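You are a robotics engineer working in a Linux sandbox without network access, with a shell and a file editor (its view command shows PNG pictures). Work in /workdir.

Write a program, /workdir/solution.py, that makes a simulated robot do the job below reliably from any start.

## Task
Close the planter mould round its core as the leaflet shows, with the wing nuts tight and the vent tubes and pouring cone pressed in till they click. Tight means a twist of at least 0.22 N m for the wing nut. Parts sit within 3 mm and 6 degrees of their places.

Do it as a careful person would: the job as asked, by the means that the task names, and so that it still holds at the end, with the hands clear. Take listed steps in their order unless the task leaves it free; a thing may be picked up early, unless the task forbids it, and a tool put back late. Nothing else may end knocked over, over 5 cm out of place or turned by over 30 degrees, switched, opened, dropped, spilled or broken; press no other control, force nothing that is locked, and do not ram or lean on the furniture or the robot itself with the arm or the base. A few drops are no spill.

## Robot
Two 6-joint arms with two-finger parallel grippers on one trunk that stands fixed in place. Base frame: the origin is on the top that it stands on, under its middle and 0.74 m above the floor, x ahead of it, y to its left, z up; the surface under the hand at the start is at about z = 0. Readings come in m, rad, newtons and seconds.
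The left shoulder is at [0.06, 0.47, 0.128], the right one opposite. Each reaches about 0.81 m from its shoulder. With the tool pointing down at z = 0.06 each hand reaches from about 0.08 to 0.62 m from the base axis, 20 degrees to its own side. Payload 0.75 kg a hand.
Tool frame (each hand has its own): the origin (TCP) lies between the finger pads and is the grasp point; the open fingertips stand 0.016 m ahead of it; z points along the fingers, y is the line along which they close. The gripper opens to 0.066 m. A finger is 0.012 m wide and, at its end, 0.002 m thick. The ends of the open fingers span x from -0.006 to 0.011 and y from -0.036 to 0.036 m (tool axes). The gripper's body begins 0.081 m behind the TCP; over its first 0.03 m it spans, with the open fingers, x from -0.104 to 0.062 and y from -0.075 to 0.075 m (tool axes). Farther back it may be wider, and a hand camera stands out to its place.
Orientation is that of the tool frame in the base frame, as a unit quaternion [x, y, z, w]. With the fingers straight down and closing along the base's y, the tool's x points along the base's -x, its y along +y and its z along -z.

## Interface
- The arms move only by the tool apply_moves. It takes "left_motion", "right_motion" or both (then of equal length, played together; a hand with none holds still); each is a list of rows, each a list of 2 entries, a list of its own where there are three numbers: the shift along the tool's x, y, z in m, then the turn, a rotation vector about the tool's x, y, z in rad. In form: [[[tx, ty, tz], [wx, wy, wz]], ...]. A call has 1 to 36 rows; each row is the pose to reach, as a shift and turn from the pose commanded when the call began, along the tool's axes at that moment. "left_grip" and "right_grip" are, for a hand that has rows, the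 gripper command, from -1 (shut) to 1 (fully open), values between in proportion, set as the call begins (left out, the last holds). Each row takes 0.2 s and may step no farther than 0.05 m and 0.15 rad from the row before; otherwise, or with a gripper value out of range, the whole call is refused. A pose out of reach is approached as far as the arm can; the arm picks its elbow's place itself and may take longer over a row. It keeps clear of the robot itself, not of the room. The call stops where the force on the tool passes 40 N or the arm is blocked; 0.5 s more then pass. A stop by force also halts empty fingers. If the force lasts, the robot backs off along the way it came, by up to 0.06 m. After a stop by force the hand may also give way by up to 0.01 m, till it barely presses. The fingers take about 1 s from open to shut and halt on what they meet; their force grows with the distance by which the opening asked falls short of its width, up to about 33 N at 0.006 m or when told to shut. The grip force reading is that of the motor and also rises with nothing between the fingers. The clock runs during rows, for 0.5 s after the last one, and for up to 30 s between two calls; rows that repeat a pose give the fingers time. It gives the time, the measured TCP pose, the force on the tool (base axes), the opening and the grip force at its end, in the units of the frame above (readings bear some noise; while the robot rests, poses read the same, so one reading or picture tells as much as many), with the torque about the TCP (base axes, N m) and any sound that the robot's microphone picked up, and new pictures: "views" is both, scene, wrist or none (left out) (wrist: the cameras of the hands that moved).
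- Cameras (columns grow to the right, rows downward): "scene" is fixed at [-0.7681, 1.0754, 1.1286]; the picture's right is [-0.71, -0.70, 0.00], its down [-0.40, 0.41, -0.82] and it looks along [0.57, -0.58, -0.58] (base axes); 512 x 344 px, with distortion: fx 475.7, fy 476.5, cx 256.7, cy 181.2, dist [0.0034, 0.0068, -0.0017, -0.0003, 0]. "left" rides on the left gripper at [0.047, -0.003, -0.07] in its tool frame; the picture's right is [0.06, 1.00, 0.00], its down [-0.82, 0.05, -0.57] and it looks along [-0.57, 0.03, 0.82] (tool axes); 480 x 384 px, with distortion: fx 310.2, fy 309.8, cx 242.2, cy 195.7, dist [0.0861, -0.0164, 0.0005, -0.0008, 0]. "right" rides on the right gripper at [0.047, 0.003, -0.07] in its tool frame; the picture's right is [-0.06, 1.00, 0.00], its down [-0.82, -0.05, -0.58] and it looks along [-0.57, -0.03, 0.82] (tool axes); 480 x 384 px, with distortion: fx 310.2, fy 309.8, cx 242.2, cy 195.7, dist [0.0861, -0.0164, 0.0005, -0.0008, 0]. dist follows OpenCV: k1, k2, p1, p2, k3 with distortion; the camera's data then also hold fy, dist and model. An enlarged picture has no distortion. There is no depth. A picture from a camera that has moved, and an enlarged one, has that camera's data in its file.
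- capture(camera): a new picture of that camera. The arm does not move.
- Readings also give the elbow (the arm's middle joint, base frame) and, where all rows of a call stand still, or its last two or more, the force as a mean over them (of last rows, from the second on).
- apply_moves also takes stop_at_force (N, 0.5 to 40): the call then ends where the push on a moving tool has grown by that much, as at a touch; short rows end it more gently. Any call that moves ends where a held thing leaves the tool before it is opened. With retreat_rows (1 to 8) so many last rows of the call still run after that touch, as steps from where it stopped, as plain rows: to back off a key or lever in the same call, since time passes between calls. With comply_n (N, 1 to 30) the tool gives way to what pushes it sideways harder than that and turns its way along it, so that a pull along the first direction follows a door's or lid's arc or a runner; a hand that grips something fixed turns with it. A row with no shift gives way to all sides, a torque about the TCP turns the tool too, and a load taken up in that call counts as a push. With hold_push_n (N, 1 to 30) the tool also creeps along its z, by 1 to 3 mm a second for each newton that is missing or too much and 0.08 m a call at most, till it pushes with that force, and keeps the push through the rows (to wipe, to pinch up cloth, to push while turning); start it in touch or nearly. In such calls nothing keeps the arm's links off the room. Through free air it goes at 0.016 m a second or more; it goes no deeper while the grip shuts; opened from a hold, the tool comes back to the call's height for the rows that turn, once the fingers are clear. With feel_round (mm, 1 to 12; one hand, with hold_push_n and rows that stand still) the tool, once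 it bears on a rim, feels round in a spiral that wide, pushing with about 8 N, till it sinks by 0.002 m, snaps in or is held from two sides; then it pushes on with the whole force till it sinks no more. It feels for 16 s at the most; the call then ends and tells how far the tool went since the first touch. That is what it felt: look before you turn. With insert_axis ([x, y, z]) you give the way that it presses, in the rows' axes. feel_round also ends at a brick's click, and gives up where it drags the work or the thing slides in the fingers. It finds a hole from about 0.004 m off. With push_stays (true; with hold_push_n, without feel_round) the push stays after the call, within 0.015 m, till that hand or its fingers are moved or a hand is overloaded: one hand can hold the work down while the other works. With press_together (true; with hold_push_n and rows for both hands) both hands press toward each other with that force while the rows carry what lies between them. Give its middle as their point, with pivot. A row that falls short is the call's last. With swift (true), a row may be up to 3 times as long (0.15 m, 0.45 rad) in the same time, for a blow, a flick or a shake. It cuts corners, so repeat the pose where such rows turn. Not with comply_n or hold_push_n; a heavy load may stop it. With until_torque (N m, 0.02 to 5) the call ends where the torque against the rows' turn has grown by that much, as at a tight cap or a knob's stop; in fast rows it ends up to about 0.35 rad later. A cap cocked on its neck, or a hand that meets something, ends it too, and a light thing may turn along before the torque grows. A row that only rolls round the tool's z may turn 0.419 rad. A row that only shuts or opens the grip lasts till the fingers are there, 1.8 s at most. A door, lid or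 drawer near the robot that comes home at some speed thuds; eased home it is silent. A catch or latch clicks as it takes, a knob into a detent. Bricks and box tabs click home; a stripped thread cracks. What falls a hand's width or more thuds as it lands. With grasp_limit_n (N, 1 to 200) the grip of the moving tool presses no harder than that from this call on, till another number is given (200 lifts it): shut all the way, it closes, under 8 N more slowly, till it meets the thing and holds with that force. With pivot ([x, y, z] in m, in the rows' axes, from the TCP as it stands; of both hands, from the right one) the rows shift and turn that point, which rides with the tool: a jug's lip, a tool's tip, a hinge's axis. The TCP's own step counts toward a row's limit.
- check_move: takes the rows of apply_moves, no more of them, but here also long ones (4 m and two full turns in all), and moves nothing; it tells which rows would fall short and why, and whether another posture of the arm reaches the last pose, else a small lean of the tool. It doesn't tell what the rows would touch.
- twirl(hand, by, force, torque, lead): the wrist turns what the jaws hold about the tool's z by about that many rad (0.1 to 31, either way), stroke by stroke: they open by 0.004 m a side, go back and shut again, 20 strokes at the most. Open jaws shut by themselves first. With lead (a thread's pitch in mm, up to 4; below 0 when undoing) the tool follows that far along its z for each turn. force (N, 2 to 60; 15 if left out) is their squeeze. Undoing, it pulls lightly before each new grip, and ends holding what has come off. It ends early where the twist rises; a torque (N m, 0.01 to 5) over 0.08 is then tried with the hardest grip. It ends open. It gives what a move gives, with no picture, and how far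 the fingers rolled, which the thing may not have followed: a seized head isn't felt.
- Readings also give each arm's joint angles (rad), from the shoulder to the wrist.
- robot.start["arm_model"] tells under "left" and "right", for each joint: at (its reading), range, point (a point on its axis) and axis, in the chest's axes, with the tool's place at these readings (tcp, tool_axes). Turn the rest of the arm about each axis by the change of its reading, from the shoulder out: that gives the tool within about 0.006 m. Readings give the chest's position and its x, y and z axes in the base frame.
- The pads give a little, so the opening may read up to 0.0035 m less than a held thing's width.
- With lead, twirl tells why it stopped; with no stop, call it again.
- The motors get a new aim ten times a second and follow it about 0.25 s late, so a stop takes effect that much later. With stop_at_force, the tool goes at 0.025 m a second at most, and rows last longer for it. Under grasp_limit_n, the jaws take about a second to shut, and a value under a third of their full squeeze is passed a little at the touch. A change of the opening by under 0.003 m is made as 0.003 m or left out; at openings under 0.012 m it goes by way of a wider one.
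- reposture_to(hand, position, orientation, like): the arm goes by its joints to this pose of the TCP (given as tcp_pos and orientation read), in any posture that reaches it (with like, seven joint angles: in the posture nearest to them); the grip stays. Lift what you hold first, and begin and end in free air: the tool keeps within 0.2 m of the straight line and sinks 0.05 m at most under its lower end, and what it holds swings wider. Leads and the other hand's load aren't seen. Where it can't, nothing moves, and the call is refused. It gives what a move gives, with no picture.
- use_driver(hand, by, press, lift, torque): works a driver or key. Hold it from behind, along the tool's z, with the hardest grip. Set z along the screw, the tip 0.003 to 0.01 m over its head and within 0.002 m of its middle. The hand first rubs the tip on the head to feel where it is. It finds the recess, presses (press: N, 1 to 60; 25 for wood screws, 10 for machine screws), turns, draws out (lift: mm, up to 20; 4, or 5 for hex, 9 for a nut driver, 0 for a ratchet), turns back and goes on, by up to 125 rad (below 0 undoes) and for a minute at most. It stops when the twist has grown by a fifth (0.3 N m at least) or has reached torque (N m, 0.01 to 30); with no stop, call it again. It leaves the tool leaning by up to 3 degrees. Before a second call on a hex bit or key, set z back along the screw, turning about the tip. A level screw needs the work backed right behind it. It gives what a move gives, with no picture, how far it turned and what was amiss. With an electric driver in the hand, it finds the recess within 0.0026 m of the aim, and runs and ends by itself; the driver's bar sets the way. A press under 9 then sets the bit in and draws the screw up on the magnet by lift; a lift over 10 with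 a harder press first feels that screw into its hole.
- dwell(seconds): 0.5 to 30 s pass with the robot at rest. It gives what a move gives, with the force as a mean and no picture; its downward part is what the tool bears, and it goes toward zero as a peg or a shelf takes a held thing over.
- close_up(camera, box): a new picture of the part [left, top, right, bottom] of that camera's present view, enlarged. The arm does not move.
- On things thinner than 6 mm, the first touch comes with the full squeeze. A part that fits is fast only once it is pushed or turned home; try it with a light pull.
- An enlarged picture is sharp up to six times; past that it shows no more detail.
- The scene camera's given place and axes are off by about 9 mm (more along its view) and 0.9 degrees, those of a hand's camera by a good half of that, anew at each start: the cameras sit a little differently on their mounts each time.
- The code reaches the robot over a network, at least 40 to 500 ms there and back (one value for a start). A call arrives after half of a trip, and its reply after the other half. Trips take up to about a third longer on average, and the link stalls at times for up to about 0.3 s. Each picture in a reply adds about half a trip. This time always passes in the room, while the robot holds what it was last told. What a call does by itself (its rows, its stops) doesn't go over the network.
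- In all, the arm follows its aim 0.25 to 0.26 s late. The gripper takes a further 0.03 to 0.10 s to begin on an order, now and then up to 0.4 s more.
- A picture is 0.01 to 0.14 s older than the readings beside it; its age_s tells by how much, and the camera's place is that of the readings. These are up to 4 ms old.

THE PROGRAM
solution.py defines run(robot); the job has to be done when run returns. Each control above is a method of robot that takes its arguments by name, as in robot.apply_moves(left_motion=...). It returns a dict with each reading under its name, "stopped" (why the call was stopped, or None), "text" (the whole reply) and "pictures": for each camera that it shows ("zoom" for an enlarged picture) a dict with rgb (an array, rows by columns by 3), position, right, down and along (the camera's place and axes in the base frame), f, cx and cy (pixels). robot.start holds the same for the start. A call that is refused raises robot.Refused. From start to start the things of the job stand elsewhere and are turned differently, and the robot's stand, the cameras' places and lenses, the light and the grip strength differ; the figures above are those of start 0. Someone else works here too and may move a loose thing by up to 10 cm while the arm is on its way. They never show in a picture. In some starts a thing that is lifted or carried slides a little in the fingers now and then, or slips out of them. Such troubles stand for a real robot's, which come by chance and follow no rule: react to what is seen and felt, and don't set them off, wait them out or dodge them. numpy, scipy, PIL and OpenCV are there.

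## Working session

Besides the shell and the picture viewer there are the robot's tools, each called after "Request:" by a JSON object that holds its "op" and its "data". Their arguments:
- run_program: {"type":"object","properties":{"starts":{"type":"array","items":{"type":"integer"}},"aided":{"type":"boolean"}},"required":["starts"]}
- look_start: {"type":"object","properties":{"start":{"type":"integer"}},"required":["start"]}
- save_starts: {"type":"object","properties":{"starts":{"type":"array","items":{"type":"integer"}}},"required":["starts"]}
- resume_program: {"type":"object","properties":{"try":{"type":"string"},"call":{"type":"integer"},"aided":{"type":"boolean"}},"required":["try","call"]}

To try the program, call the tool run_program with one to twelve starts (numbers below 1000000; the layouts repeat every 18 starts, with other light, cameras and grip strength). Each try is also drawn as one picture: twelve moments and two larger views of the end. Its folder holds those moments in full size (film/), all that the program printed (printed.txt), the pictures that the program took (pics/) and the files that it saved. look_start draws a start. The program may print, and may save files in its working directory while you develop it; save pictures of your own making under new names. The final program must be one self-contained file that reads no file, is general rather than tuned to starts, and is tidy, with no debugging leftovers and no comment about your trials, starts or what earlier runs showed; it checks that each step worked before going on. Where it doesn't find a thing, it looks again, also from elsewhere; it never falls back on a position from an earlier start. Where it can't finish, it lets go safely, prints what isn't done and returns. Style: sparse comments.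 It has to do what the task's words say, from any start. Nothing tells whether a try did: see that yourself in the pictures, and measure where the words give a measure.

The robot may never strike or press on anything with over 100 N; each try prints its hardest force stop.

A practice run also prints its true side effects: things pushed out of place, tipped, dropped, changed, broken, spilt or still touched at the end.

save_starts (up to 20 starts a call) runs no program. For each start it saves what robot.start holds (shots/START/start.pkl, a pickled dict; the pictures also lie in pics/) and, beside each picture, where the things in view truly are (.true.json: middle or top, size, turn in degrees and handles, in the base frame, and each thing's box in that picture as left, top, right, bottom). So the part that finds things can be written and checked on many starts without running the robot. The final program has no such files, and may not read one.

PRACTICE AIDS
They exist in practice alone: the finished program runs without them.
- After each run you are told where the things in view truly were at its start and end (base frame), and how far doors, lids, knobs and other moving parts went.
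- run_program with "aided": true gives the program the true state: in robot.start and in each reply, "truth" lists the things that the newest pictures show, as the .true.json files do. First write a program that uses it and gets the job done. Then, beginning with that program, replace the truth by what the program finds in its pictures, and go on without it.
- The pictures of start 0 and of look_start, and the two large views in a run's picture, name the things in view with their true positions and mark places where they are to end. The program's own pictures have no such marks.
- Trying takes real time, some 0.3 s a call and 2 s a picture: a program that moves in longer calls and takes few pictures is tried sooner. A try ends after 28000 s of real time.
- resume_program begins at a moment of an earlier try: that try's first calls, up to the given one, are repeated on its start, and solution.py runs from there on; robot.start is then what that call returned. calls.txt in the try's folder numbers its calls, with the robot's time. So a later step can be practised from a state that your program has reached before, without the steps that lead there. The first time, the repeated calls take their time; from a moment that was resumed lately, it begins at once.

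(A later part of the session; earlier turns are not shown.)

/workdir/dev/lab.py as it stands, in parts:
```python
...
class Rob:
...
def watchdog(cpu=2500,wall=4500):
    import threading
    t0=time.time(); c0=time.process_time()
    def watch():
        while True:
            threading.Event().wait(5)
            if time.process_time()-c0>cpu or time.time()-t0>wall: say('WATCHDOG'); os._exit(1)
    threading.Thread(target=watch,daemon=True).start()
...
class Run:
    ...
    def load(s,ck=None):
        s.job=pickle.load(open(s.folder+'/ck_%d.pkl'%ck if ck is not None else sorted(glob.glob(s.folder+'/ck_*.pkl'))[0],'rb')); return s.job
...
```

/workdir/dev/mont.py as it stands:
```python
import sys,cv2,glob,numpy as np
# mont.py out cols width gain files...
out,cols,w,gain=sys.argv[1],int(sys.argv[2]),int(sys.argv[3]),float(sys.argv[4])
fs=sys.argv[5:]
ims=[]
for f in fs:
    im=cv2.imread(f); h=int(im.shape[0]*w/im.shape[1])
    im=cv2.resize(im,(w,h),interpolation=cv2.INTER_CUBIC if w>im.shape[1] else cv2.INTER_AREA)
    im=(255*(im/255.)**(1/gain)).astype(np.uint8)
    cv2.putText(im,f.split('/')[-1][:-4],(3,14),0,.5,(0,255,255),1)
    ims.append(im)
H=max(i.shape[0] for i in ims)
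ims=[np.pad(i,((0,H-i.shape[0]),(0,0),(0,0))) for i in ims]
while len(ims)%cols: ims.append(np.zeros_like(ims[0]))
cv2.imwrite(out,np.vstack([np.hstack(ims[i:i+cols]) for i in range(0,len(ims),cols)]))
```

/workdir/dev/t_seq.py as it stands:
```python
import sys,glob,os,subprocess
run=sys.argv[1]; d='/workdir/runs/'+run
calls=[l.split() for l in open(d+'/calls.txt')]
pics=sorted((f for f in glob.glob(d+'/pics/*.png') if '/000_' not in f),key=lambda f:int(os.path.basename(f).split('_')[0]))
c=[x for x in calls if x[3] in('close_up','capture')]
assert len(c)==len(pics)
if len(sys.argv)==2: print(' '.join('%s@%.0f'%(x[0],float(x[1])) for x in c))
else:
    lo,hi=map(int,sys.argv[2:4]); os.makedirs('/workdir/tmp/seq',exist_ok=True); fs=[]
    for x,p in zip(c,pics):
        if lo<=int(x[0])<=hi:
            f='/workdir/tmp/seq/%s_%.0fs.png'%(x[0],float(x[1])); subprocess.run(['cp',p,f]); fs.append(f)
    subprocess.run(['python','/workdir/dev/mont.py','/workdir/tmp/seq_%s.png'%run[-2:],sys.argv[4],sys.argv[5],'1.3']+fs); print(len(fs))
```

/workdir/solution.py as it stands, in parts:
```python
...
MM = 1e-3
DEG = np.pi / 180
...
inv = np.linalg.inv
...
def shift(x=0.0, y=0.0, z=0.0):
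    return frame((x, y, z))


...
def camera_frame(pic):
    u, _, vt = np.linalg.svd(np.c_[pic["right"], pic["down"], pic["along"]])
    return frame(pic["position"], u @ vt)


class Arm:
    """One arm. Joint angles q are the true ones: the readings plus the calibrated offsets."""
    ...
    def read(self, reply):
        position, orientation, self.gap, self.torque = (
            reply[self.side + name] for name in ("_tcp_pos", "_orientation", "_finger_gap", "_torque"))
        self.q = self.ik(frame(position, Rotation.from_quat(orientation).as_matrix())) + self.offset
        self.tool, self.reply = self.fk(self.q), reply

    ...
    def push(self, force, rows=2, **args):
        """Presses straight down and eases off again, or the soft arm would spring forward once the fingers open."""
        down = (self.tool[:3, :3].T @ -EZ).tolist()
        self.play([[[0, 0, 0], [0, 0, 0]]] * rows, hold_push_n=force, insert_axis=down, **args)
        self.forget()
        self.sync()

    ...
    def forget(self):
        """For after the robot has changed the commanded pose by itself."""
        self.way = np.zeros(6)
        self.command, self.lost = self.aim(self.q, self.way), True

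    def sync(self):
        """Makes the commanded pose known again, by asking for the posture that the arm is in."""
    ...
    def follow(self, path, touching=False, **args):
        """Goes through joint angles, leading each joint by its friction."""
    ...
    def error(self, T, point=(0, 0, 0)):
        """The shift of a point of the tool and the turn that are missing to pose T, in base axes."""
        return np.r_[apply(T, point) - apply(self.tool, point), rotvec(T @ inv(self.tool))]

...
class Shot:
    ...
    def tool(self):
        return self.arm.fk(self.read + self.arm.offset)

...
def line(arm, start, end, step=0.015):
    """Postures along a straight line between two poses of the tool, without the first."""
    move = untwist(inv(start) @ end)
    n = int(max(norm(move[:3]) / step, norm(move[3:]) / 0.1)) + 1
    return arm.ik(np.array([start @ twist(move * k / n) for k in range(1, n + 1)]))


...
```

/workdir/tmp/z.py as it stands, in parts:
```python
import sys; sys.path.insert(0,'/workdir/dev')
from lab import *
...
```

View /workdir/runs/054_start133/film.png

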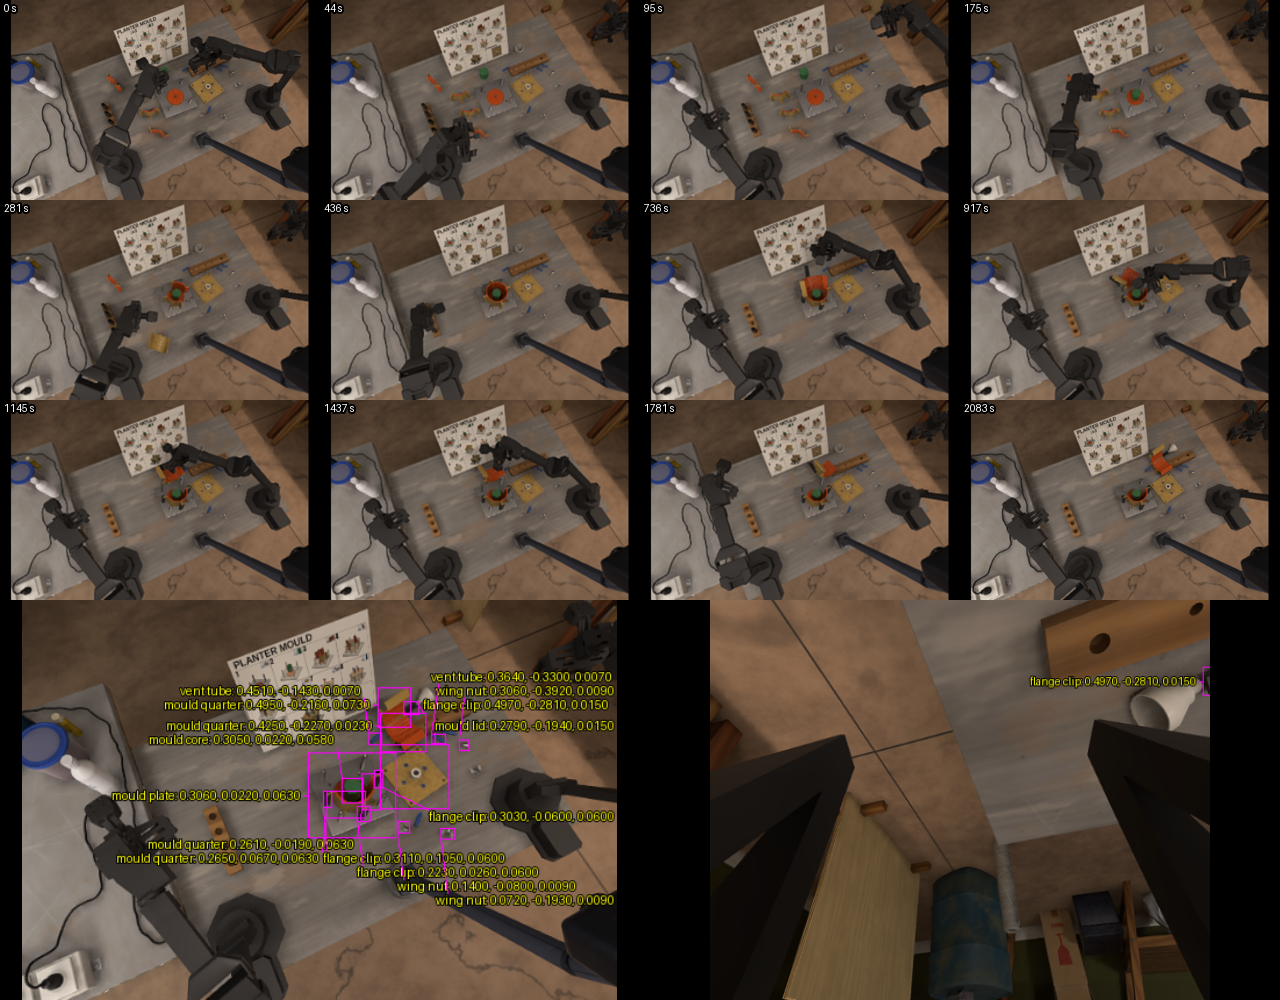

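```bash
cd /workdir; sed -n 60,190p src/d_arm.py; python dev/t_seq.py 054_start133 | cut -c1-1100; python dev/t_seq.py 054_start130 | tr ' ' '\n' | tail -12 | tr '\n' ' '
```

```text
        return self.chain(q)[2]

    def ik(self, T):
        w = T[..., :3, 3] - HAND * T[..., :3, 2] - self.shoulder
        yaw, rise = np.arctan2(w[..., 1], w[..., 0]), np.arctan2(w[..., 2], norm(w[..., :2], axis=-1))
        d, a = norm(w, axis=-1), norm(UPPER)
        upper = np.pi / 2 - rise - np.arccos(np.clip((a * a + d * d - FORE ** 2) / (2 * a * d), -1, 1))
        upper -= np.arctan2(UPPER[0], UPPER[2])
        pitch = np.arccos(np.clip((FORE ** 2 + d * d - a * a) / (2 * FORE * d), -1, 1)) - rise
        M = np.swapaxes(spin(2, yaw) @ spin(1, pitch), -1, -2) @ T[..., :3, :3]
        return np.stack([yaw, upper, pitch + np.pi / 2 - upper, np.arctan2(M[..., 1, 2], -M[..., 2, 2]),
                         np.arccos(np.clip(M[..., 0, 2], -1, 1)), np.arctan2(M[..., 0, 1], -M[..., 0, 0])], -1)

    def slack(self, q):
        read = q - self.offset
        return np.minimum(read - self.limits[:, 0], self.limits[:, 1] - read).min(-1)

    def ease(self, q):
        """How far a posture is from the joints' stops, from singular postures and from the hand meeting the arm."""
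        bend, roll = np.sin(q[..., 4]), q[..., 5]
        housing = np.arccos((bend * (25 * abs(np.sin(roll)) - 107 * np.cos(roll)) - 67 * np.cos(q[..., 4])) / 129)
        own = np.minimum.reduce([q[..., 2] - 0.4, 2.7 - q[..., 2], q[..., 4] - 0.3, 2.6 - abs(q[..., 3]),
                                 housing - 0.45])
        return np.minimum(self.slack(q) - 0.04, own)

    def read(self, reply):
        position, orientation, self.gap, self.torque = (
            reply[self.side + name] for name in ("_tcp_pos", "_orientation", "_finger_gap", "_torque"))
        self.q = self.ik(frame(position, Rotation.from_quat(orientation).as_matrix())) + self.offset
        self.tool, self.reply = self.fk(self.q), reply

    def call(self, name, **args):
        try:
            reply = getattr(self.robot, name)(**args)
        except self.robot.Refused as refusal:
            self.forget()
            raise Trouble("the robot refused a call (%s)" % refusal) from refusal
        self.sounds += re.findall(r"\w+", str(reply.get("heard", "")))
        if name != "close_up":
            self.read(reply)
        return reply

    def play(self, rows, opening=None, **args):
        """False if the robot stopped early."""
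        if opening is not None:
            args[self.side + "_grip"] = float(np.clip(2 * opening / OPEN - 1, -1, 1))
        reply = self.call("apply_moves", **{self.side + "_motion": rows}, **args)
        if reply["stopped"] or "out of reach" in reply["text"] or abs(self.command + self.offset - self.q).max() > 0.2:
            self.forget()
            return False
        return True

    def rows(self, commands, step):
        """Rows through the joint commands, for as far as one call goes, and the commands that are left."""
        origin, rows, last = inv(self.fk(self.command)), [], np.zeros(6)
        commands = list(commands)
        while commands and len(rows) < 32 and norm(last[3:]) < 2.4:
            share = 1.0
            for _ in range(12):
                q = self.command + share * (commands[0] - self.command)
                row = untwist(origin @ self.fk(q))
                excess = max(norm(row[:3] - last[:3]) / step, norm(row[3:] - last[3:]) / min(0.14, 12 * step))
                if excess <= 1:
                    break
                share /= np.ceil(excess)
            if share == 1.0:
                commands.pop(0)
            rows.append([row[:3].tolist(), row[3:].tolist()])
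            self.command, last = q, row
        return rows, commands

    def send(self, commands, step=0.045, **args):
        while len(commands):
            rows, commands = self.rows(commands, step)
            if not self.play(rows, **args):
                return False
        return True

    def set_fingers(self, opening):
        self.send([self.command] * 2, opening=opening)

    def roll(self, by, step=0.41, wait=0, nudge=(0, 0, 0), **args):
        """Turns the last joint, after waiting for the fingers and shifting the tool by a nudge in base axes."""
        origin, n = self.fk(self.command), int(abs(by) / step) + 1
        offset = (origin[:3, :3].T @ nudge).tolist()
        self.command = self.ik(shift(*nudge) @ origin) + [0, 0, 0, 0, 0, by]
        return self.play([[offset, [0, 0, by * max(k, 0) / n]] for k in range(1 - wait, n + 1)], **args)

    def push(self, force, rows=2, **args):
        """Presses straight down and eases off again, or the soft arm would spring forward once the fingers open."""
        down = (self.tool[:3, :3].T @ -EZ).tolist()
        self.play([[[0, 0, 0], [0, 0, 0]]] * rows, hold_push_n=force, insert_axis=down, **args)
        self.forget()
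        self.sync()

    def aim(self, q, way):
        """The command at which the joints, moving the given way, come to rest at q despite weight and friction."""
        q = q + max(0, 0.39 - q[2]) * np.array([0, -0.5, 1, 0, -0.5, 0])     # a straight elbow could flip over
        upper = UPPER[0] * np.cos(q[1]) + UPPER[2] * np.sin(q[1])
        pitch = q[1] + q[2] - np.pi / 2
        fore = FORE * np.cos(pitch)
        hand = HAND * (np.cos(pitch) * np.cos(q[4]) - np.sin(pitch) * np.sin(q[4]) * np.cos(q[3]))
        shoulder, elbow = upper + 0.64 * fore + 0.21 * hand, fore + 0.37 * hand
        friction = np.array([4.8, 2.6 + 29.6 * abs(shoulder), 7.2 + 8 * elbow, 3.7, 3.1, 6])
        weight = np.array([0, -52.3 * shoulder, -35.5 * elbow, 9 * np.sin(q[3]) * np.sin(q[4]), -20 * hand, 0])
        return q - self.offset + self.sag + 1e-3 * (weight + way * friction)

    def forget(self):
        """For after the robot has changed the commanded pose by itself."""
        self.way = np.zeros(6)
        self.command, self.lost = self.aim(self.q, self.way), True

    def sync(self):
        """Makes the commanded pose known again, by asking for the posture that the arm is in."""
        if self.lost:
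            T = self.fk(self.command)
            try:
                self.call("reposture_to", hand=self.side, position=T[:3, 3].tolist(),
                          orientation=Rotation.from_matrix(T[:3, :3]).as_quat().tolist(),
                          like=np.insert(self.sense * self.command, 2, 0).tolist())
                self.lost = False
            except Trouble:
                pass

    def learn(self, moved, gain):
        miss = moved * (self.command - self.aim(self.q, self.way))
        if self.lost:
            self.command = self.command - np.clip(miss, -0.02, 0.02)
        else:
            self.sag = self.sag + gain * np.clip(miss, -0.015, 0.015)

5@8 7@12 8@13 10@14 12@16 15@25 16@25 18@26 20@28 22@30 24@33 26@36 28@38 30@42 32@44 35@50 37@56 40@63 43@71 45@75 47@78 49@83 51@86 53@90 57@102 59@107 61@111 65@121 67@123 69@141 77@152 79@154 89@166 91@169 98@178 102@182 106@186 108@189 109@189 113@194 115@198 123@211 128@216 132@221 134@223 136@225 140@230 143@239 152@251 154@254 157@263 161@283 166@298 168@301 173@319 179@329 183@332 187@336 189@338 192@341 196@347 199@355 206@370 213@386 222@398 228@405 232@409 234@412 240@418 244@424 247@431 253@440 256@443 262@461 264@464 270@474 277@481 286@503 288@506 294@516 301@523 310@549 321@625 323@631 325@635 331@642 335@649 337@655 339@657 342@665 345@681 348@690 350@692 352@695 354@698 356@700 358@703 360@706 362@710 365@715 367@717 369@736 373@746 376@753 378@755 384@764 388@775 395@789 398@802 401@814 404@824 406@827 408@829 410@831 412@841 414@846 416@851 423@864 431@883 438@895 445@902 454@940 457@947 459@952 461@955 464@962 466@967 468@971 475@988 477@995 479@998 481@1003 483@1006 485@1009 487@1014 489@1023 491@1027 493@1029 495@1032 497@1035 499@1037 501@1040 503@1043 505@104
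626@1336 659@1430 663@1439 664@1440 672@1454 678@1460 682@1480 686@1488 727@1589 730@1595 731@1596 737@1605 
```

```bash
cd /workdir; python dev/t_seq.py 054_start133 294 378 5 300; python dev/t_seq.py 054_start130 727 740 4 380; sed -n 300,345p runs/054_start133/calls.txt | awk '{printf "%s:%s:%s ", $1,$2,$4}'; python - <<'E'
import json,glob
for n in (788,791,792,798):
    for f in glob.glob('/workdir/runs/054_start130/pics/%d_*.json'%n): print(f[-14:],{k:v for k,v in json.load(open(f)).items() if k in('position','along')})
E
ls runs/054_start130/film
```

```text
26
4
300:522.6:apply_moves 301:522.6:close_up 302:523.9:apply_moves 303:525.1:apply_moves 304:526.3:apply_moves 305:527.5:apply_moves 306:528.6:apply_moves 307:530.2:apply_moves 308:548.2:apply_moves 309:549.0:reposture_to 310:549.1:close_up 311:566.6:apply_moves 312:567.4:reposture_to 313:584.8:apply_moves 314:585.6:reposture_to 315:603.3:apply_moves 316:604.1:reposture_to 317:621.7:apply_moves 318:622.5:reposture_to 319:623.5:apply_moves 320:625.1:apply_moves 321:625.1:close_up 322:630.8:apply_moves 323:630.9:close_up 324:634.9:apply_moves 325:635.0:close_up 326:636.5:apply_moves 327:637.7:apply_moves 328:638.8:apply_moves 329:641.0:apply_moves 330:642.4:apply_moves 331:642.5:close_up 332:645.7:apply_moves 333:646.7:reposture_to 334:649.3:apply_moves 335:649.4:close_up 336:654.8:apply_moves 337:654.9:close_up 338:657.0:apply_moves 339:657.0:close_up 340:664.1:apply_moves 341:665.1:apply_moves 342:665.2:close_up 343:677.1:apply_moves 344:681.2:apply_moves 345:681.3:close_up /788_zoom.json {'position': [0.167, -0.1291, 0.2683], 'along': [0.107, 0.5967, -0.7953]}
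/791_zoom.json {'position': [0.1326, -0.2608, 0.1504], 'along': [-0.5216, -0.1844, -0.8331]}
/792_zoom.json {'position': [0.1325, -0.2607, 0.1504], 'along': [-0.5206, -0.1872, -0.833]}
/798_zoom.json {'position': [0.1169, -0.2378, 0.1165], 'along': [-0.0187, 0.0703, -0.9973]}
00_0s.png
01_49s.png
02_90s.png
03_155s.png
04_266s.png
05_420s.png
06_582s.png
07_814s.png
08_1007s.png
09_1242s.png
10_1479s.png
11_1793s.png
```

View /workdir/tmp/seq_33.png

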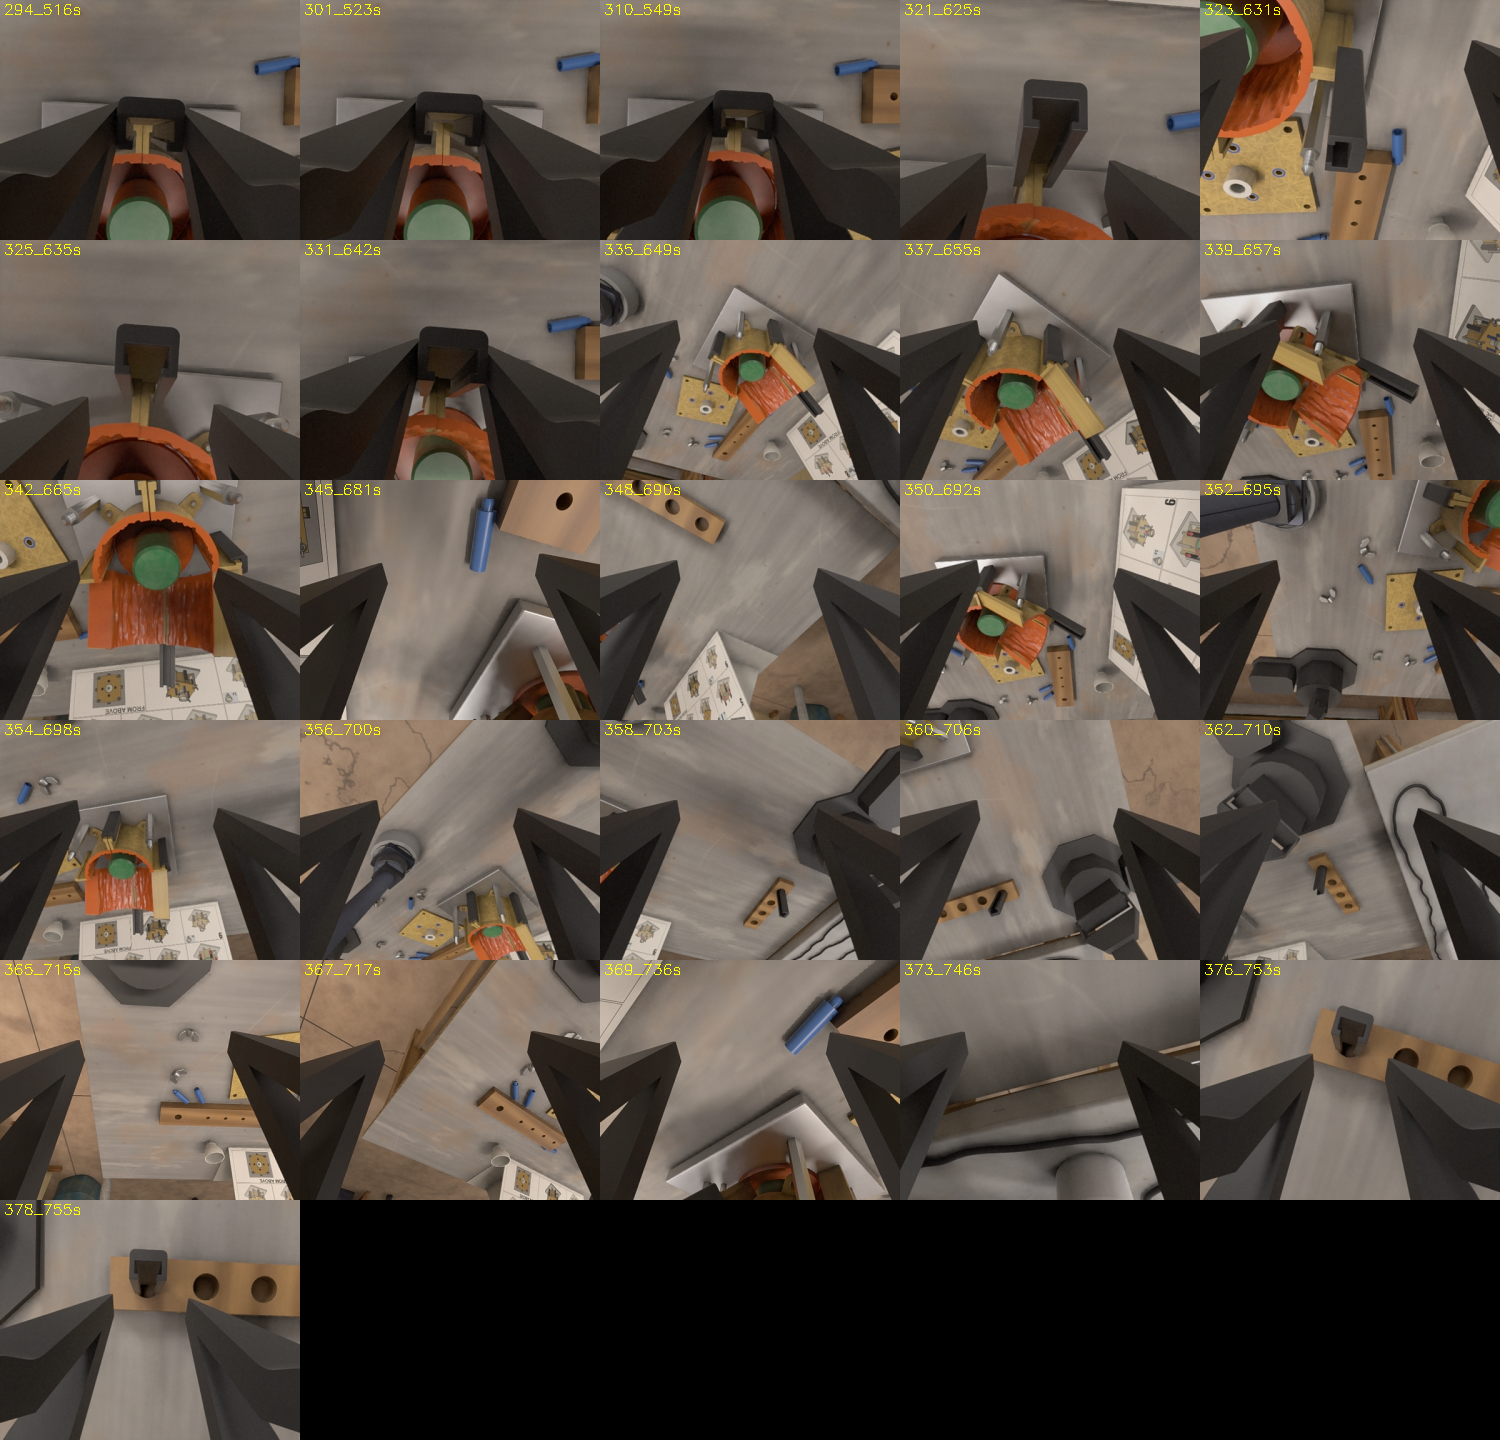

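View /workdir/tmp/seq_30.png

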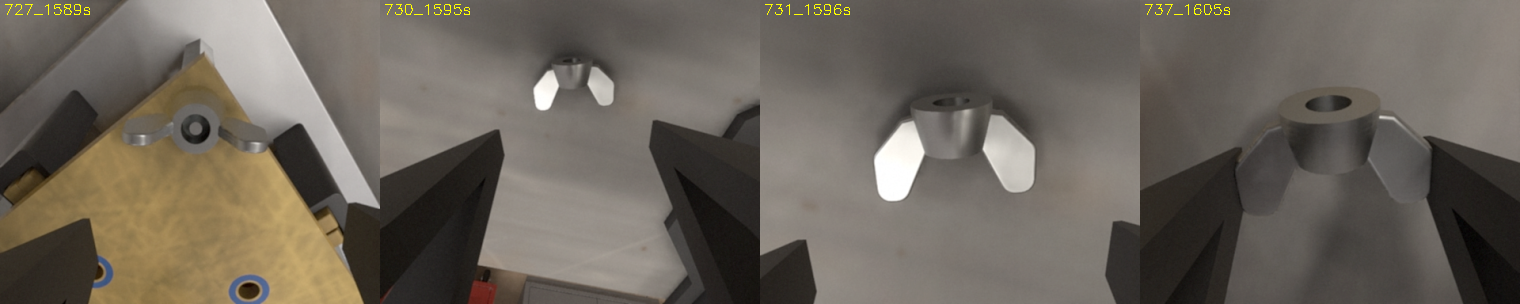

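```bash
cd /workdir; grep -l "clip did not sit right" runs/04[4-9]*/printed.txt runs/05*/printed.txt; echo; grep -c "stopped on its way" runs/04[4-9]*/printed.txt runs/05*/printed.txt | grep -v ":0"; python - <<'E'
import glob,os,json,numpy as np
for run,lo,hi in (('054_start133',284,332),('054_start125',200,360)):
    d='runs/'+run
    calls=[l.split() for l in open(d+'/calls.txt')]
    pics=sorted((f for f in glob.glob(d+'/pics/*.png') if '/000_' not in f),key=lambda f:int(os.path.basename(f).split('_')[0]))
    c=[x for x in calls if x[3] in('close_up','capture')]
    if run.endswith('125'): print(' '.join('%s:%s'%(x[0],x[1]) for x,y in zip(calls[1:],calls) if float(x[1])-float(y[1])>12 and int(x[0])<400)); continue
    for x,p in zip(c,pics):
        if lo<=int(x[0])<=hi:
            j=json.load(open(p[:-4]+'.json')); print(x[0],x[1],j['position'],j['along'],j['right'])
E
sed -n 1,58p src/d_arm.py; head -3 runs/054_start133/calls.txt
```

```text
runs/054_start125/printed.txt
runs/054_start133/printed.txt

runs/044_start45/printed.txt:1
runs/054_start130/printed.txt:13
286 502.7 [0.1822, 0.0307, 0.2314] [0.597, -0.0236, -0.8019] [0.0633, 0.9978, 0.0177]
288 506.5 [0.3717, 0.4079, 0.2219] [-0.005, -0.0694, -0.9975] [0.9999, 0.0106, -0.0058]
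294 516.2 [0.3845, 0.0174, 0.2922] [-0.0748, 0.0331, -0.9967] [-0.0673, -0.9973, -0.028]
301 522.6 [0.3889, 0.0201, 0.2788] [-0.0781, 0.0237, -0.9967] [-0.0627, -0.9978, -0.0188]
310 549.1 [0.3861, 0.025, 0.264] [-0.0466, -0.0279, -0.9986] [-0.0644, -0.9974, 0.031]
321 625.1 [0.343, 0.0364, 0.2865] [0.1011, -0.0836, -0.9913] [-0.0848, -0.9935, 0.0751]
323 630.9 [0.3913, 0.1211, 0.2701] [0.0122, -0.5577, -0.8299] [0.9994, 0.0345, -0.0084]
325 635.0 [0.3662, 0.0197, 0.3009] [-0.1012, 0.0178, -0.9947] [-0.0377, -0.9992, -0.0141]
331 642.5 [0.3929, 0.0235, 0.306] [-0.0391, 0.0153, -0.9991] [-0.0604, -0.9981, -0.0129]
67:152.3 225:410.3 255:475.3 258:494.2 260:512.7 262:531.3 264:549.8 290:601.4 311:645.5 333:690.0 386:797.6
# ---------------------------------------------------------------- arms

UPPER, FORE, HAND = np.array([0.05955, 0, 0.3]), 0.3, 0.1997
NUDGE = 0.011       # a joint takes no notice of a much smaller change of its command
SUBSETS = [np.nonzero([k >> j & 1 for j in range(6)])[0] for k in range(1, 64)]
JOINTS = [0, 1, 3, 4, 5, 6]


class Trouble(Exception):
    """A step did not work out."""


def spin(axis, a):
    R = np.zeros(np.shape(a) + (3, 3))
    i, j = (axis + 1) % 3, (axis + 2) % 3
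    R[..., axis, axis] = 1
    R[..., i, i] = R[..., j, j] = np.cos(a)
    R[..., j, i], R[..., i, j] = np.sin(a), -np.sin(a)
    return R


def frames(p, R):
    T = np.zeros(R.shape[:-2] + (4, 4))
    T[..., :3, :3], T[..., :3, 3], T[..., 3, 3] = R, p, 1
    return T


def camera_frame(pic):
    u, _, vt = np.linalg.svd(np.c_[pic["right"], pic["down"], pic["along"]])
    return frame(pic["position"], u @ vt)


class Arm:
    """One arm. Joint angles q are the true ones: the readings plus the calibrated offsets."""

    def __init__(self, robot, side, sounds):
        self.robot, self.side, self.sounds = robot, side, sounds
        model = robot.start["arm_model"][side]
        self.shoulder = np.add(model["point"][1], robot.start["chest position"])
        self.limits = np.array(model["range"])[JOINTS]
        self.sense = np.sign(model["axis"][0][2]) ** np.array([1, 0, 0, 1, 0, 1])
        self.offset, self.sag, self.way = np.zeros((3, 6))
        self.read(robot.start)
        self.forget()
        self.nominal = inv(self.tool) @ camera_frame(robot.start["pictures"][side])
        self.mount = self.nominal
        self.gain = table_gain(robot.start["pictures"][side]["rgb"])
        self.held = self.grip = self.taken = self.grasp = self.hold = None

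    def chain(self, q):
        """Elbow, wrist and tool pose."""
        base = spin(2, q[..., 0])
        fore = base @ spin(1, q[..., 1] + q[..., 2] - np.pi / 2)
        R = fore @ spin(0, q[..., 3]) @ spin(1, q[..., 4] + np.pi / 2) @ spin(2, q[..., 5])
        elbow = self.shoulder + base @ spin(1, q[..., 1]) @ UPPER
        wrist = elbow + FORE * fore[..., 0]
        return elbow, wrist, frames(wrist + HAND * R[..., 2], R)

1 0.8 s reposture_to
2 3.8 s apply_moves
3 4.6 s reposture_to
```

Request:
{"op": "save_starts", "data": {"starts": [133]}}

```text
shots/133: start.pkl, pics/000_scene.true.json, pics/000_right.true.json, pics/000_left.true.json
```

```bash
cd /workdir; python - <<'E'
import glob,collections
for pat in ('049','050','054'):
  C=collections.Counter()
  for d in sorted(glob.glob('runs/%s_*'%pat)):
    calls=[l.split() for l in open(d+'/calls.txt')]
    n=0
    for k in range(1,len(calls)-1):
        long=calls[k][3]=='apply_moves' and calls[k+1][3]=='reposture_to' and float(calls[k][1])-float(calls[k-1][1])>3
        if long and calls[k-1][3]=='reposture_to' and float(calls[k][1])<900 and calls[k-2][3]=='apply_moves' and float(calls[k-2][1])-float(calls[k-3][1])>12: C[d[-3:]]+=1
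  print(pat,dict(C))
E
cat > dev/t_jam.py <<'E'
import sys; sys.path.insert(0,'/workdir/dev')
from lab import *
def run(robot):
    watchdog(300,500)
    start=pickle.load(open('/workdir/shots/133/start.pkl','rb')); now=robot.start
    side=min(('left','right'),key=lambda s:now[s+'_finger_gap'])
    arm=Arm(Rob(robot,start=start),side,[]); arm.read(now); arm.forget(); arm.sync()
    d='/workdir/runs/054_start133'
    c=[l.split()[0] for l in open(d+'/calls.txt') if l.split()[3] in('close_up','capture')]
    pics=sorted((f for f in glob.glob(d+'/pics/*.png') if '/000_' not in f),key=lambda f:int(os.path.basename(f).split('_')[0]))
    T0=camera_frame(json.load(open(pics[c.index('301')][:-4]+'.json')))@inv(arm.nominal)
    def high(tag):
        h=0.0933-(T0[2,3]-arm.tool[2,3]); e=arm.error(T0)
        print(tag,'high %.1f'%(h/MM),np.round(e[:2]/MM,1),np.round(e[3:]/DEG,1),arm.force,arm.gap,arm.reply['stopped']); return h
    for force in (6,6,12):
        h=high('begin')
        if h<0.015: break
        T=shift(z=h-0.0933)@T0
        arm.follow(line(arm,arm.tool,T),step=0.004,touching=True); high('upright')
        arm.follow(line(arm,T,shift(z=-0.008)@T),step=0.004,touching=True); high('sunk')
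        arm.push(force,feel_round=3)
    high('end')
E
timeout 20 python -c "
import sys; sys.path.insert(0,'dev')
from lab import *
import t_jam
d='/workdir/runs/054_start133'
start=pickle.load(open('/workdir/shots/133/start.pkl','rb'))
class F:
    Refused=Exception
    def __init__(s): s.start=start
    def __getattr__(s,n): return lambda **k: dict(start,stopped=None,text='',pictures={})
t_jam.run(F())
" | tail -3; cp dev/t_jam.py solution.py
```

```text
049 {'t73': 2, 't74': 3, 't75': 1, 't76': 1, 't77': 1, 't79': 3, 't84': 1, 't85': 3, 't89': 1}
050 {'112': 1, '113': 1, '114': 1, '115': 3, '116': 1, '118': 2, '119': 2, '120': 1, '121': 2, '122': 1, '123': 2}
054 {'125': 4, '126': 1, '127': 1, '128': 1, '131': 1, '132': 2, '133': 3, '134': 1, '135': 1}
upright high 157.1 [  69.8 -141.4] [-44.7  -2.7 167.6] [0.8 0.  0.5] 0.0659 None
sunk high 157.1 [  69.8 -141.4] [-44.7  -2.7 167.6] [0.8 0.  0.5] 0.0659 None
end high 157.1 [  69.8 -141.4] [-44.7  -2.7 167.6] [0.8 0.  0.5] 0.0659 None
```

Request:
{"op": "resume_program", "data": {"try": "054_start133", "call": 312}}

```text
start 133: the program ran to its end; ended at 675 s after 21 calls; force stops 0; side effects: pm clip2 is still touched; picture: runs/056_start133/film.png
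truly, at the start (base frame, m): mould plate middle [0.306, 0.022, 0.063], turned -93.0 degrees; mould core middle [0.475, 0.021, 0.035], turned 66.0 degrees; mould quarter middle [0.265, 0.212, 0.045], turned 163.0 degrees; mould quarter middle [0.148, 0.206, 0.045], turned -46.0 degrees; flange clip middle [0.313, 0.436, 0.047], turned 91.0 degrees; mould quarter middle [0.384, 0.224, 0.045], turned 168.0 degrees; flange clip middle [0.365, 0.437, 0.047], turned 91.0 degrees; mould quarter middle [0.541, 0.327, 0.045], turned -71.0 degrees; flange clip middle [0.417, 0.438, 0.047], turned 91.0 degrees; mould lid middle [0.279, -0.194, 0.015], turned -80.0 degrees; wing nut middle [0.14, -0.08, 0.009], turned 119.0 degrees; vent tube middle [0.456, -0.131, 0.007], turned -80.0 degrees; wing nut middle [0.306, -0.392, 0.009], turned 147.0 degrees; vent tube middle [0.364, -0.33, 0.007], turned -149.0 degrees; wing nut middle [0.072, -0.193, 0.009], turned -135.0 degrees; vent tube middle [0.366, -0.377, 0.007], turned 48.0 degrees
truly, at the end (base frame, m): mould plate middle [0.306, 0.022, 0.063], turned -93.0 degrees; mould core middle [0.306, 0.022, 0.058], turned 27.0 degrees; mould quarter middle [0.346, -0.023, 0.063], turned -48.0 degrees; flange clip middle [0.261, 0.436, 0.047], turned 91.0 degrees; mould quarter middle [0.26, -0.019, 0.063], turned -138.0 degrees; mould quarter middle [0.265, 0.067, 0.063], turned 131.0 degrees; flange clip middle [0.39, 0.019, 0.142], turned -2.0 degrees; mould quarter middle [0.352, 0.063, 0.064], turned 42.0 degrees; flange clip middle [0.223, 0.026, 0.06], turned 177.0 degrees; mould lid middle [0.279, -0.194, 0.015], turned -80.0 degrees; wing nut middle [0.14, -0.08, 0.009], turned 119.0 degrees; vent tube middle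 [0.456, -0.131, 0.007], turned -80.0 degrees; wing nut middle [0.306, -0.392, 0.009], turned 147.0 degrees; vent tube middle [0.364, -0.33, 0.007], turned -149.0 degrees; wing nut middle [0.072, -0.193, 0.009], turned -135.0 degrees; wing nut middle [0.213, -0.383, 0.009], turned 88.0 degrees
begin high 178.4 [ 74.3 558.3] [  65.4  -12.7 -154.5] [-0.1  0.3 -0.5] 0.0173 None
upright high 178.6 [ 23.6 176. ] [ 19.6  -4.1 -45.8] [-3.2 -7.2 -5. ] 0.0173 None
sunk high 182.1 [ 0.9 80.4] [ 11.3  -1.6 -23.8] [ -6.  -14.4  -8.4] 0.0173 None
begin high 175.3 [ 1.  78.8] [ 11.5  -1.7 -23.8] [-3.9 -8.2 -6. ] 0.0173 None
upright high 175.7 [ 0.3 78. ] [ 11.2  -1.4 -23.8] [2.5 2.9 1.7] 0.0173 None
sunk high 175.8 [ 0.3 78. ] [ 11.2  -1.4 -23.8] [2.3 2.5 0.2] 0.0173 None
begin high 170.7 [ 0.1 77. ] [ 11.3  -1.4 -23.9] [3.6 5.9 3.1] 0.0173 None
upright high 170.7 [ 0.1 77. ] [ 11.3  -1.4 -23.9] [3.4 5.3 3.2] 0.0173 None
sunk high 170.7 [ 0.2 77. ] [ 11.3  -1.4 -23.9] [3.1 5.6 2.9] 0.0173 None
end high 170.8 [ 0.5 77.4] [ 11.3  -1.4 -23.9] [-2.5 -5.4 -4.4] 0.0173 None
```

```bash
cd /workdir; cp tmp/sol_054.py solution.py; ls runs | tail -2
```

```text
054_start135
056_start133
```

```bash
cd /workdir; sed -i "s/key=lambda s:now\[s+'_finger_gap'\]/key=lambda s:norm(np.array(now[s+'_tcp_pos'][:2])-[0.39,0.02])/; s/for force in (6,6,12)/for force in (6,6,14)/" dev/t_jam.py; grep -n "side=" dev/t_jam.py; cp dev/t_jam.py solution.py
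```

```text
6:    side=min(('left','right'),key=lambda s:norm(np.array(now[s+'_tcp_pos'][:2])-[0.39,0.02]))
```

Request:
{"op": "resume_program", "data": {"try": "054_start133", "call": 312}}

```text
start 133: the program ran to its end; ended at 630 s after 13 calls; force stops 0; side effects: pm clip2 is still touched; picture: runs/057_start133/film.png
truly, at the start (base frame, m): mould plate middle [0.306, 0.022, 0.063], turned -93.0 degrees; mould core middle [0.475, 0.021, 0.035], turned 66.0 degrees; mould quarter middle [0.265, 0.212, 0.045], turned 163.0 degrees; mould quarter middle [0.148, 0.206, 0.045], turned -46.0 degrees; flange clip middle [0.313, 0.436, 0.047], turned 91.0 degrees; mould quarter middle [0.384, 0.224, 0.045], turned 168.0 degrees; flange clip middle [0.365, 0.437, 0.047], turned 91.0 degrees; mould quarter middle [0.541, 0.327, 0.045], turned -71.0 degrees; flange clip middle [0.417, 0.438, 0.047], turned 91.0 degrees; mould lid middle [0.279, -0.194, 0.015], turned -80.0 degrees; wing nut middle [0.14, -0.08, 0.009], turned 119.0 degrees; vent tube middle [0.456, -0.131, 0.007], turned -80.0 degrees; wing nut middle [0.306, -0.392, 0.009], turned 147.0 degrees; vent tube middle [0.364, -0.33, 0.007], turned -149.0 degrees; wing nut middle [0.072, -0.193, 0.009], turned -135.0 degrees; vent tube middle [0.366, -0.377, 0.007], turned 48.0 degrees
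truly, at the end (base frame, m): mould plate middle [0.306, 0.022, 0.063], turned -93.0 degrees; mould core middle [0.306, 0.022, 0.058], turned 27.0 degrees; mould quarter middle [0.346, -0.022, 0.063], turned -48.0 degrees; flange clip middle [0.261, 0.436, 0.047], turned 91.0 degrees; mould quarter middle [0.261, -0.019, 0.063], turned -138.0 degrees; flange clip middle [0.31, 0.105, 0.06], turned 87.0 degrees; mould quarter middle [0.265, 0.068, 0.063], turned 132.0 degrees; flange clip middle [0.39, 0.018, 0.126], turned -1.0 degrees; mould quarter middle [0.351, 0.063, 0.063], turned 42.0 degrees; flange clip middle [0.223, 0.027, 0.06], turned 176.0 degrees; mould lid middle [0.279, -0.194, 0.015], turned -80.0 degrees; wing nut middle [0.14, -0.08, 0.009], turned 119.0 degrees; vent tube middle [0.456, -0.131, 0.007], turned -80.0 degrees; wing nut middle [0.306, -0.392, 0.009], turned 147.0 degrees; vent tube middle [0.364, -0.33, 0.007], turned -149.0 degrees; wing nut middle [0.072, -0.193, 0.009], turned -135.0 degrees
begin high 74.5 [ 0.6 -0.5] [3.6 3.9 0.1] [-0.5  1.7 -2.1] 0.0209 None
upright high 75.3 [-1.4  0.9] [0.5 0.4 0.1] [-6.4 12.4 -3.6] 0.0205 None
sunk high 74.6 [-2.1  1.2] [ 0.9  0.6 -0. ] [ 3.4 -9.3 14.3] 0.0205 None
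begin high 70.3 [-1.9  1.8] [ 0.8  1.1 -0. ] [-1.1  2.2 -0.9] 0.0205 None
upright high 70.7 [-0.8  1. ] [ 0.4  0.4 -0. ] [-5.  11.  -4.3] 0.0205 None
sunk high 70.0 [-1.6  1.4] [0.6 0.6 0.3] [ 4.7 -7.2 12.1] 0.0205 None
begin high 65.7 [-1.8  1.5] [ 1.1  1.3 -1.1] [-0.9  2.1 -1.1] 0.0205 None
upright high 67.2 [-0.5  0.4] [ 0.4  0.3 -0.3] [-3.8  7.8 -7.7] 0.0205 None
sunk high 65.7 [-2.   0.5] [ 0.7  0.6 -0.1] [ 2.1 -5.2 12. ] 0.0205 None
end high 60.3 [-1.9  0.8] [ 1.2  1.3 -1. ] [-2.7  4.7 -2.6] 0.0205 None
```

```bash
cd /workdir; cp tmp/sol_054.py solution.py; ls runs | tail -1
```

```text
057_start133
```

```bash
cd /workdir; python - <<'E'
s=open('dev/t_jam.py').read()
s=s.replace("for force in (6,6,14)","for force in (12,16,20,24)")
s=s.replace("        arm.follow(line(arm,T,shift(z=-0.008)@T),step=0.004,touching=True); high('sunk')\n","")
s=s.replace("arm.push(force,feel_round=3)","arm.push(force,12)")
open('dev/t_jam.py','w').write(s)
E
cp dev/t_jam.py solution.py; tail -9 solution.py
```

```text
        h=0.0933-(T0[2,3]-arm.tool[2,3]); e=arm.error(T0)
        print(tag,'high %.1f'%(h/MM),np.round(e[:2]/MM,1),np.round(e[3:]/DEG,1),arm.force,arm.gap,arm.reply['stopped']); return h
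    for force in (12,16,20,24):
        h=high('begin')
        if h<0.015: break
        T=shift(z=h-0.0933)@T0
        arm.follow(line(arm,arm.tool,T),step=0.004,touching=True); high('upright')
        arm.push(force,12)
    high('end')
```

Request:
{"op": "resume_program", "data": {"try": "054_start133", "call": 312}}

```text
start 133: the program ran to its end; ended at 590 s after 13 calls; force stops 0; side effects: pm clip2 is still touched; picture: runs/058_start133/film.png
truly, at the start (base frame, m): mould plate middle [0.306, 0.022, 0.063], turned -93.0 degrees; mould core middle [0.475, 0.021, 0.035], turned 66.0 degrees; mould quarter middle [0.265, 0.212, 0.045], turned 163.0 degrees; mould quarter middle [0.148, 0.206, 0.045], turned -46.0 degrees; flange clip middle [0.313, 0.436, 0.047], turned 91.0 degrees; mould quarter middle [0.384, 0.224, 0.045], turned 168.0 degrees; flange clip middle [0.365, 0.437, 0.047], turned 91.0 degrees; mould quarter middle [0.541, 0.327, 0.045], turned -71.0 degrees; flange clip middle [0.417, 0.438, 0.047], turned 91.0 degrees; mould lid middle [0.279, -0.194, 0.015], turned -80.0 degrees; wing nut middle [0.14, -0.08, 0.009], turned 119.0 degrees; vent tube middle [0.456, -0.131, 0.007], turned -80.0 degrees; wing nut middle [0.306, -0.392, 0.009], turned 147.0 degrees; vent tube middle [0.364, -0.33, 0.007], turned -149.0 degrees; wing nut middle [0.072, -0.193, 0.009], turned -135.0 degrees; vent tube middle [0.366, -0.377, 0.007], turned 48.0 degrees
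truly, at the end (base frame, m): mould plate middle [0.306, 0.022, 0.063], turned -93.0 degrees; mould core middle [0.306, 0.022, 0.058], turned 27.0 degrees; mould quarter middle [0.347, -0.022, 0.064], turned -48.0 degrees; flange clip middle [0.261, 0.436, 0.047], turned 91.0 degrees; mould quarter middle [0.26, -0.019, 0.063], turned -138.0 degrees; flange clip middle [0.311, 0.105, 0.06], turned 87.0 degrees; mould quarter middle [0.266, 0.067, 0.063], turned 132.0 degrees; flange clip middle [0.398, 0.017, 0.133], turned -3.0 degrees; mould quarter middle [0.352, 0.063, 0.064], turned 42.0 degrees; flange clip middle [0.223, 0.026, 0.06], turned 177.0 degrees; mould lid middle [0.279, -0.194, 0.015], turned -80.0 degrees; wing nut middle [0.14, -0.08, 0.009], turned 119.0 degrees; vent tube middle [0.456, -0.131, 0.007], turned -80.0 degrees; wing nut middle [0.306, -0.392, 0.009], turned 147.0 degrees; vent tube middle [0.364, -0.33, 0.007], turned -149.0 degrees; wing nut middle [0.072, -0.193, 0.009], turned -135.0 degrees
begin high 74.5 [ 0.6 -0.5] [3.6 3.9 0.1] [-0.5  1.7 -2.1] 0.0209 None
upright high 75.3 [-1.4  0.9] [0.5 0.4 0.1] [-6.4 12.4 -3.6] 0.0205 None
begin high 73.7 [-4.5  2.1] [1.3 1.6 0.5] [ 1.3 -4.6  0.9] 0.0205 None
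upright high 74.7 [-2.5  0.9] [ 0.4  0.3 -0. ] [-4.2 12.  -4.9] 0.0205 None
begin high 72.0 [-7.3  2.1] [1.8 2.3 0.3] [-3.4  6.5 -2.8] 0.0205 None
upright high 73.3 [-4.3  0.4] [ 0.5  0.3 -0.2] [-4.  11.4 -4.8] 0.0205 None
begin high 68.5 [-13.2   0.9] [2.6 3.2 0.1] [ 0.4  0.3 -0.6] 0.0209 None
upright high 71.7 [-8.1 -1.5] [ 0.7  0.9 -0.4] [-1.6 10.3 -4. ] 0.0205 None
end high 66.2 [-15.1   1.7] [2.8 4.2 0.4] [-3.   4.2 -0.7] 0.0209 None
```

```bash
cd /workdir; cp tmp/sol_054.py solution.py; ls runs | tail -1
```

```text
058_start133
```

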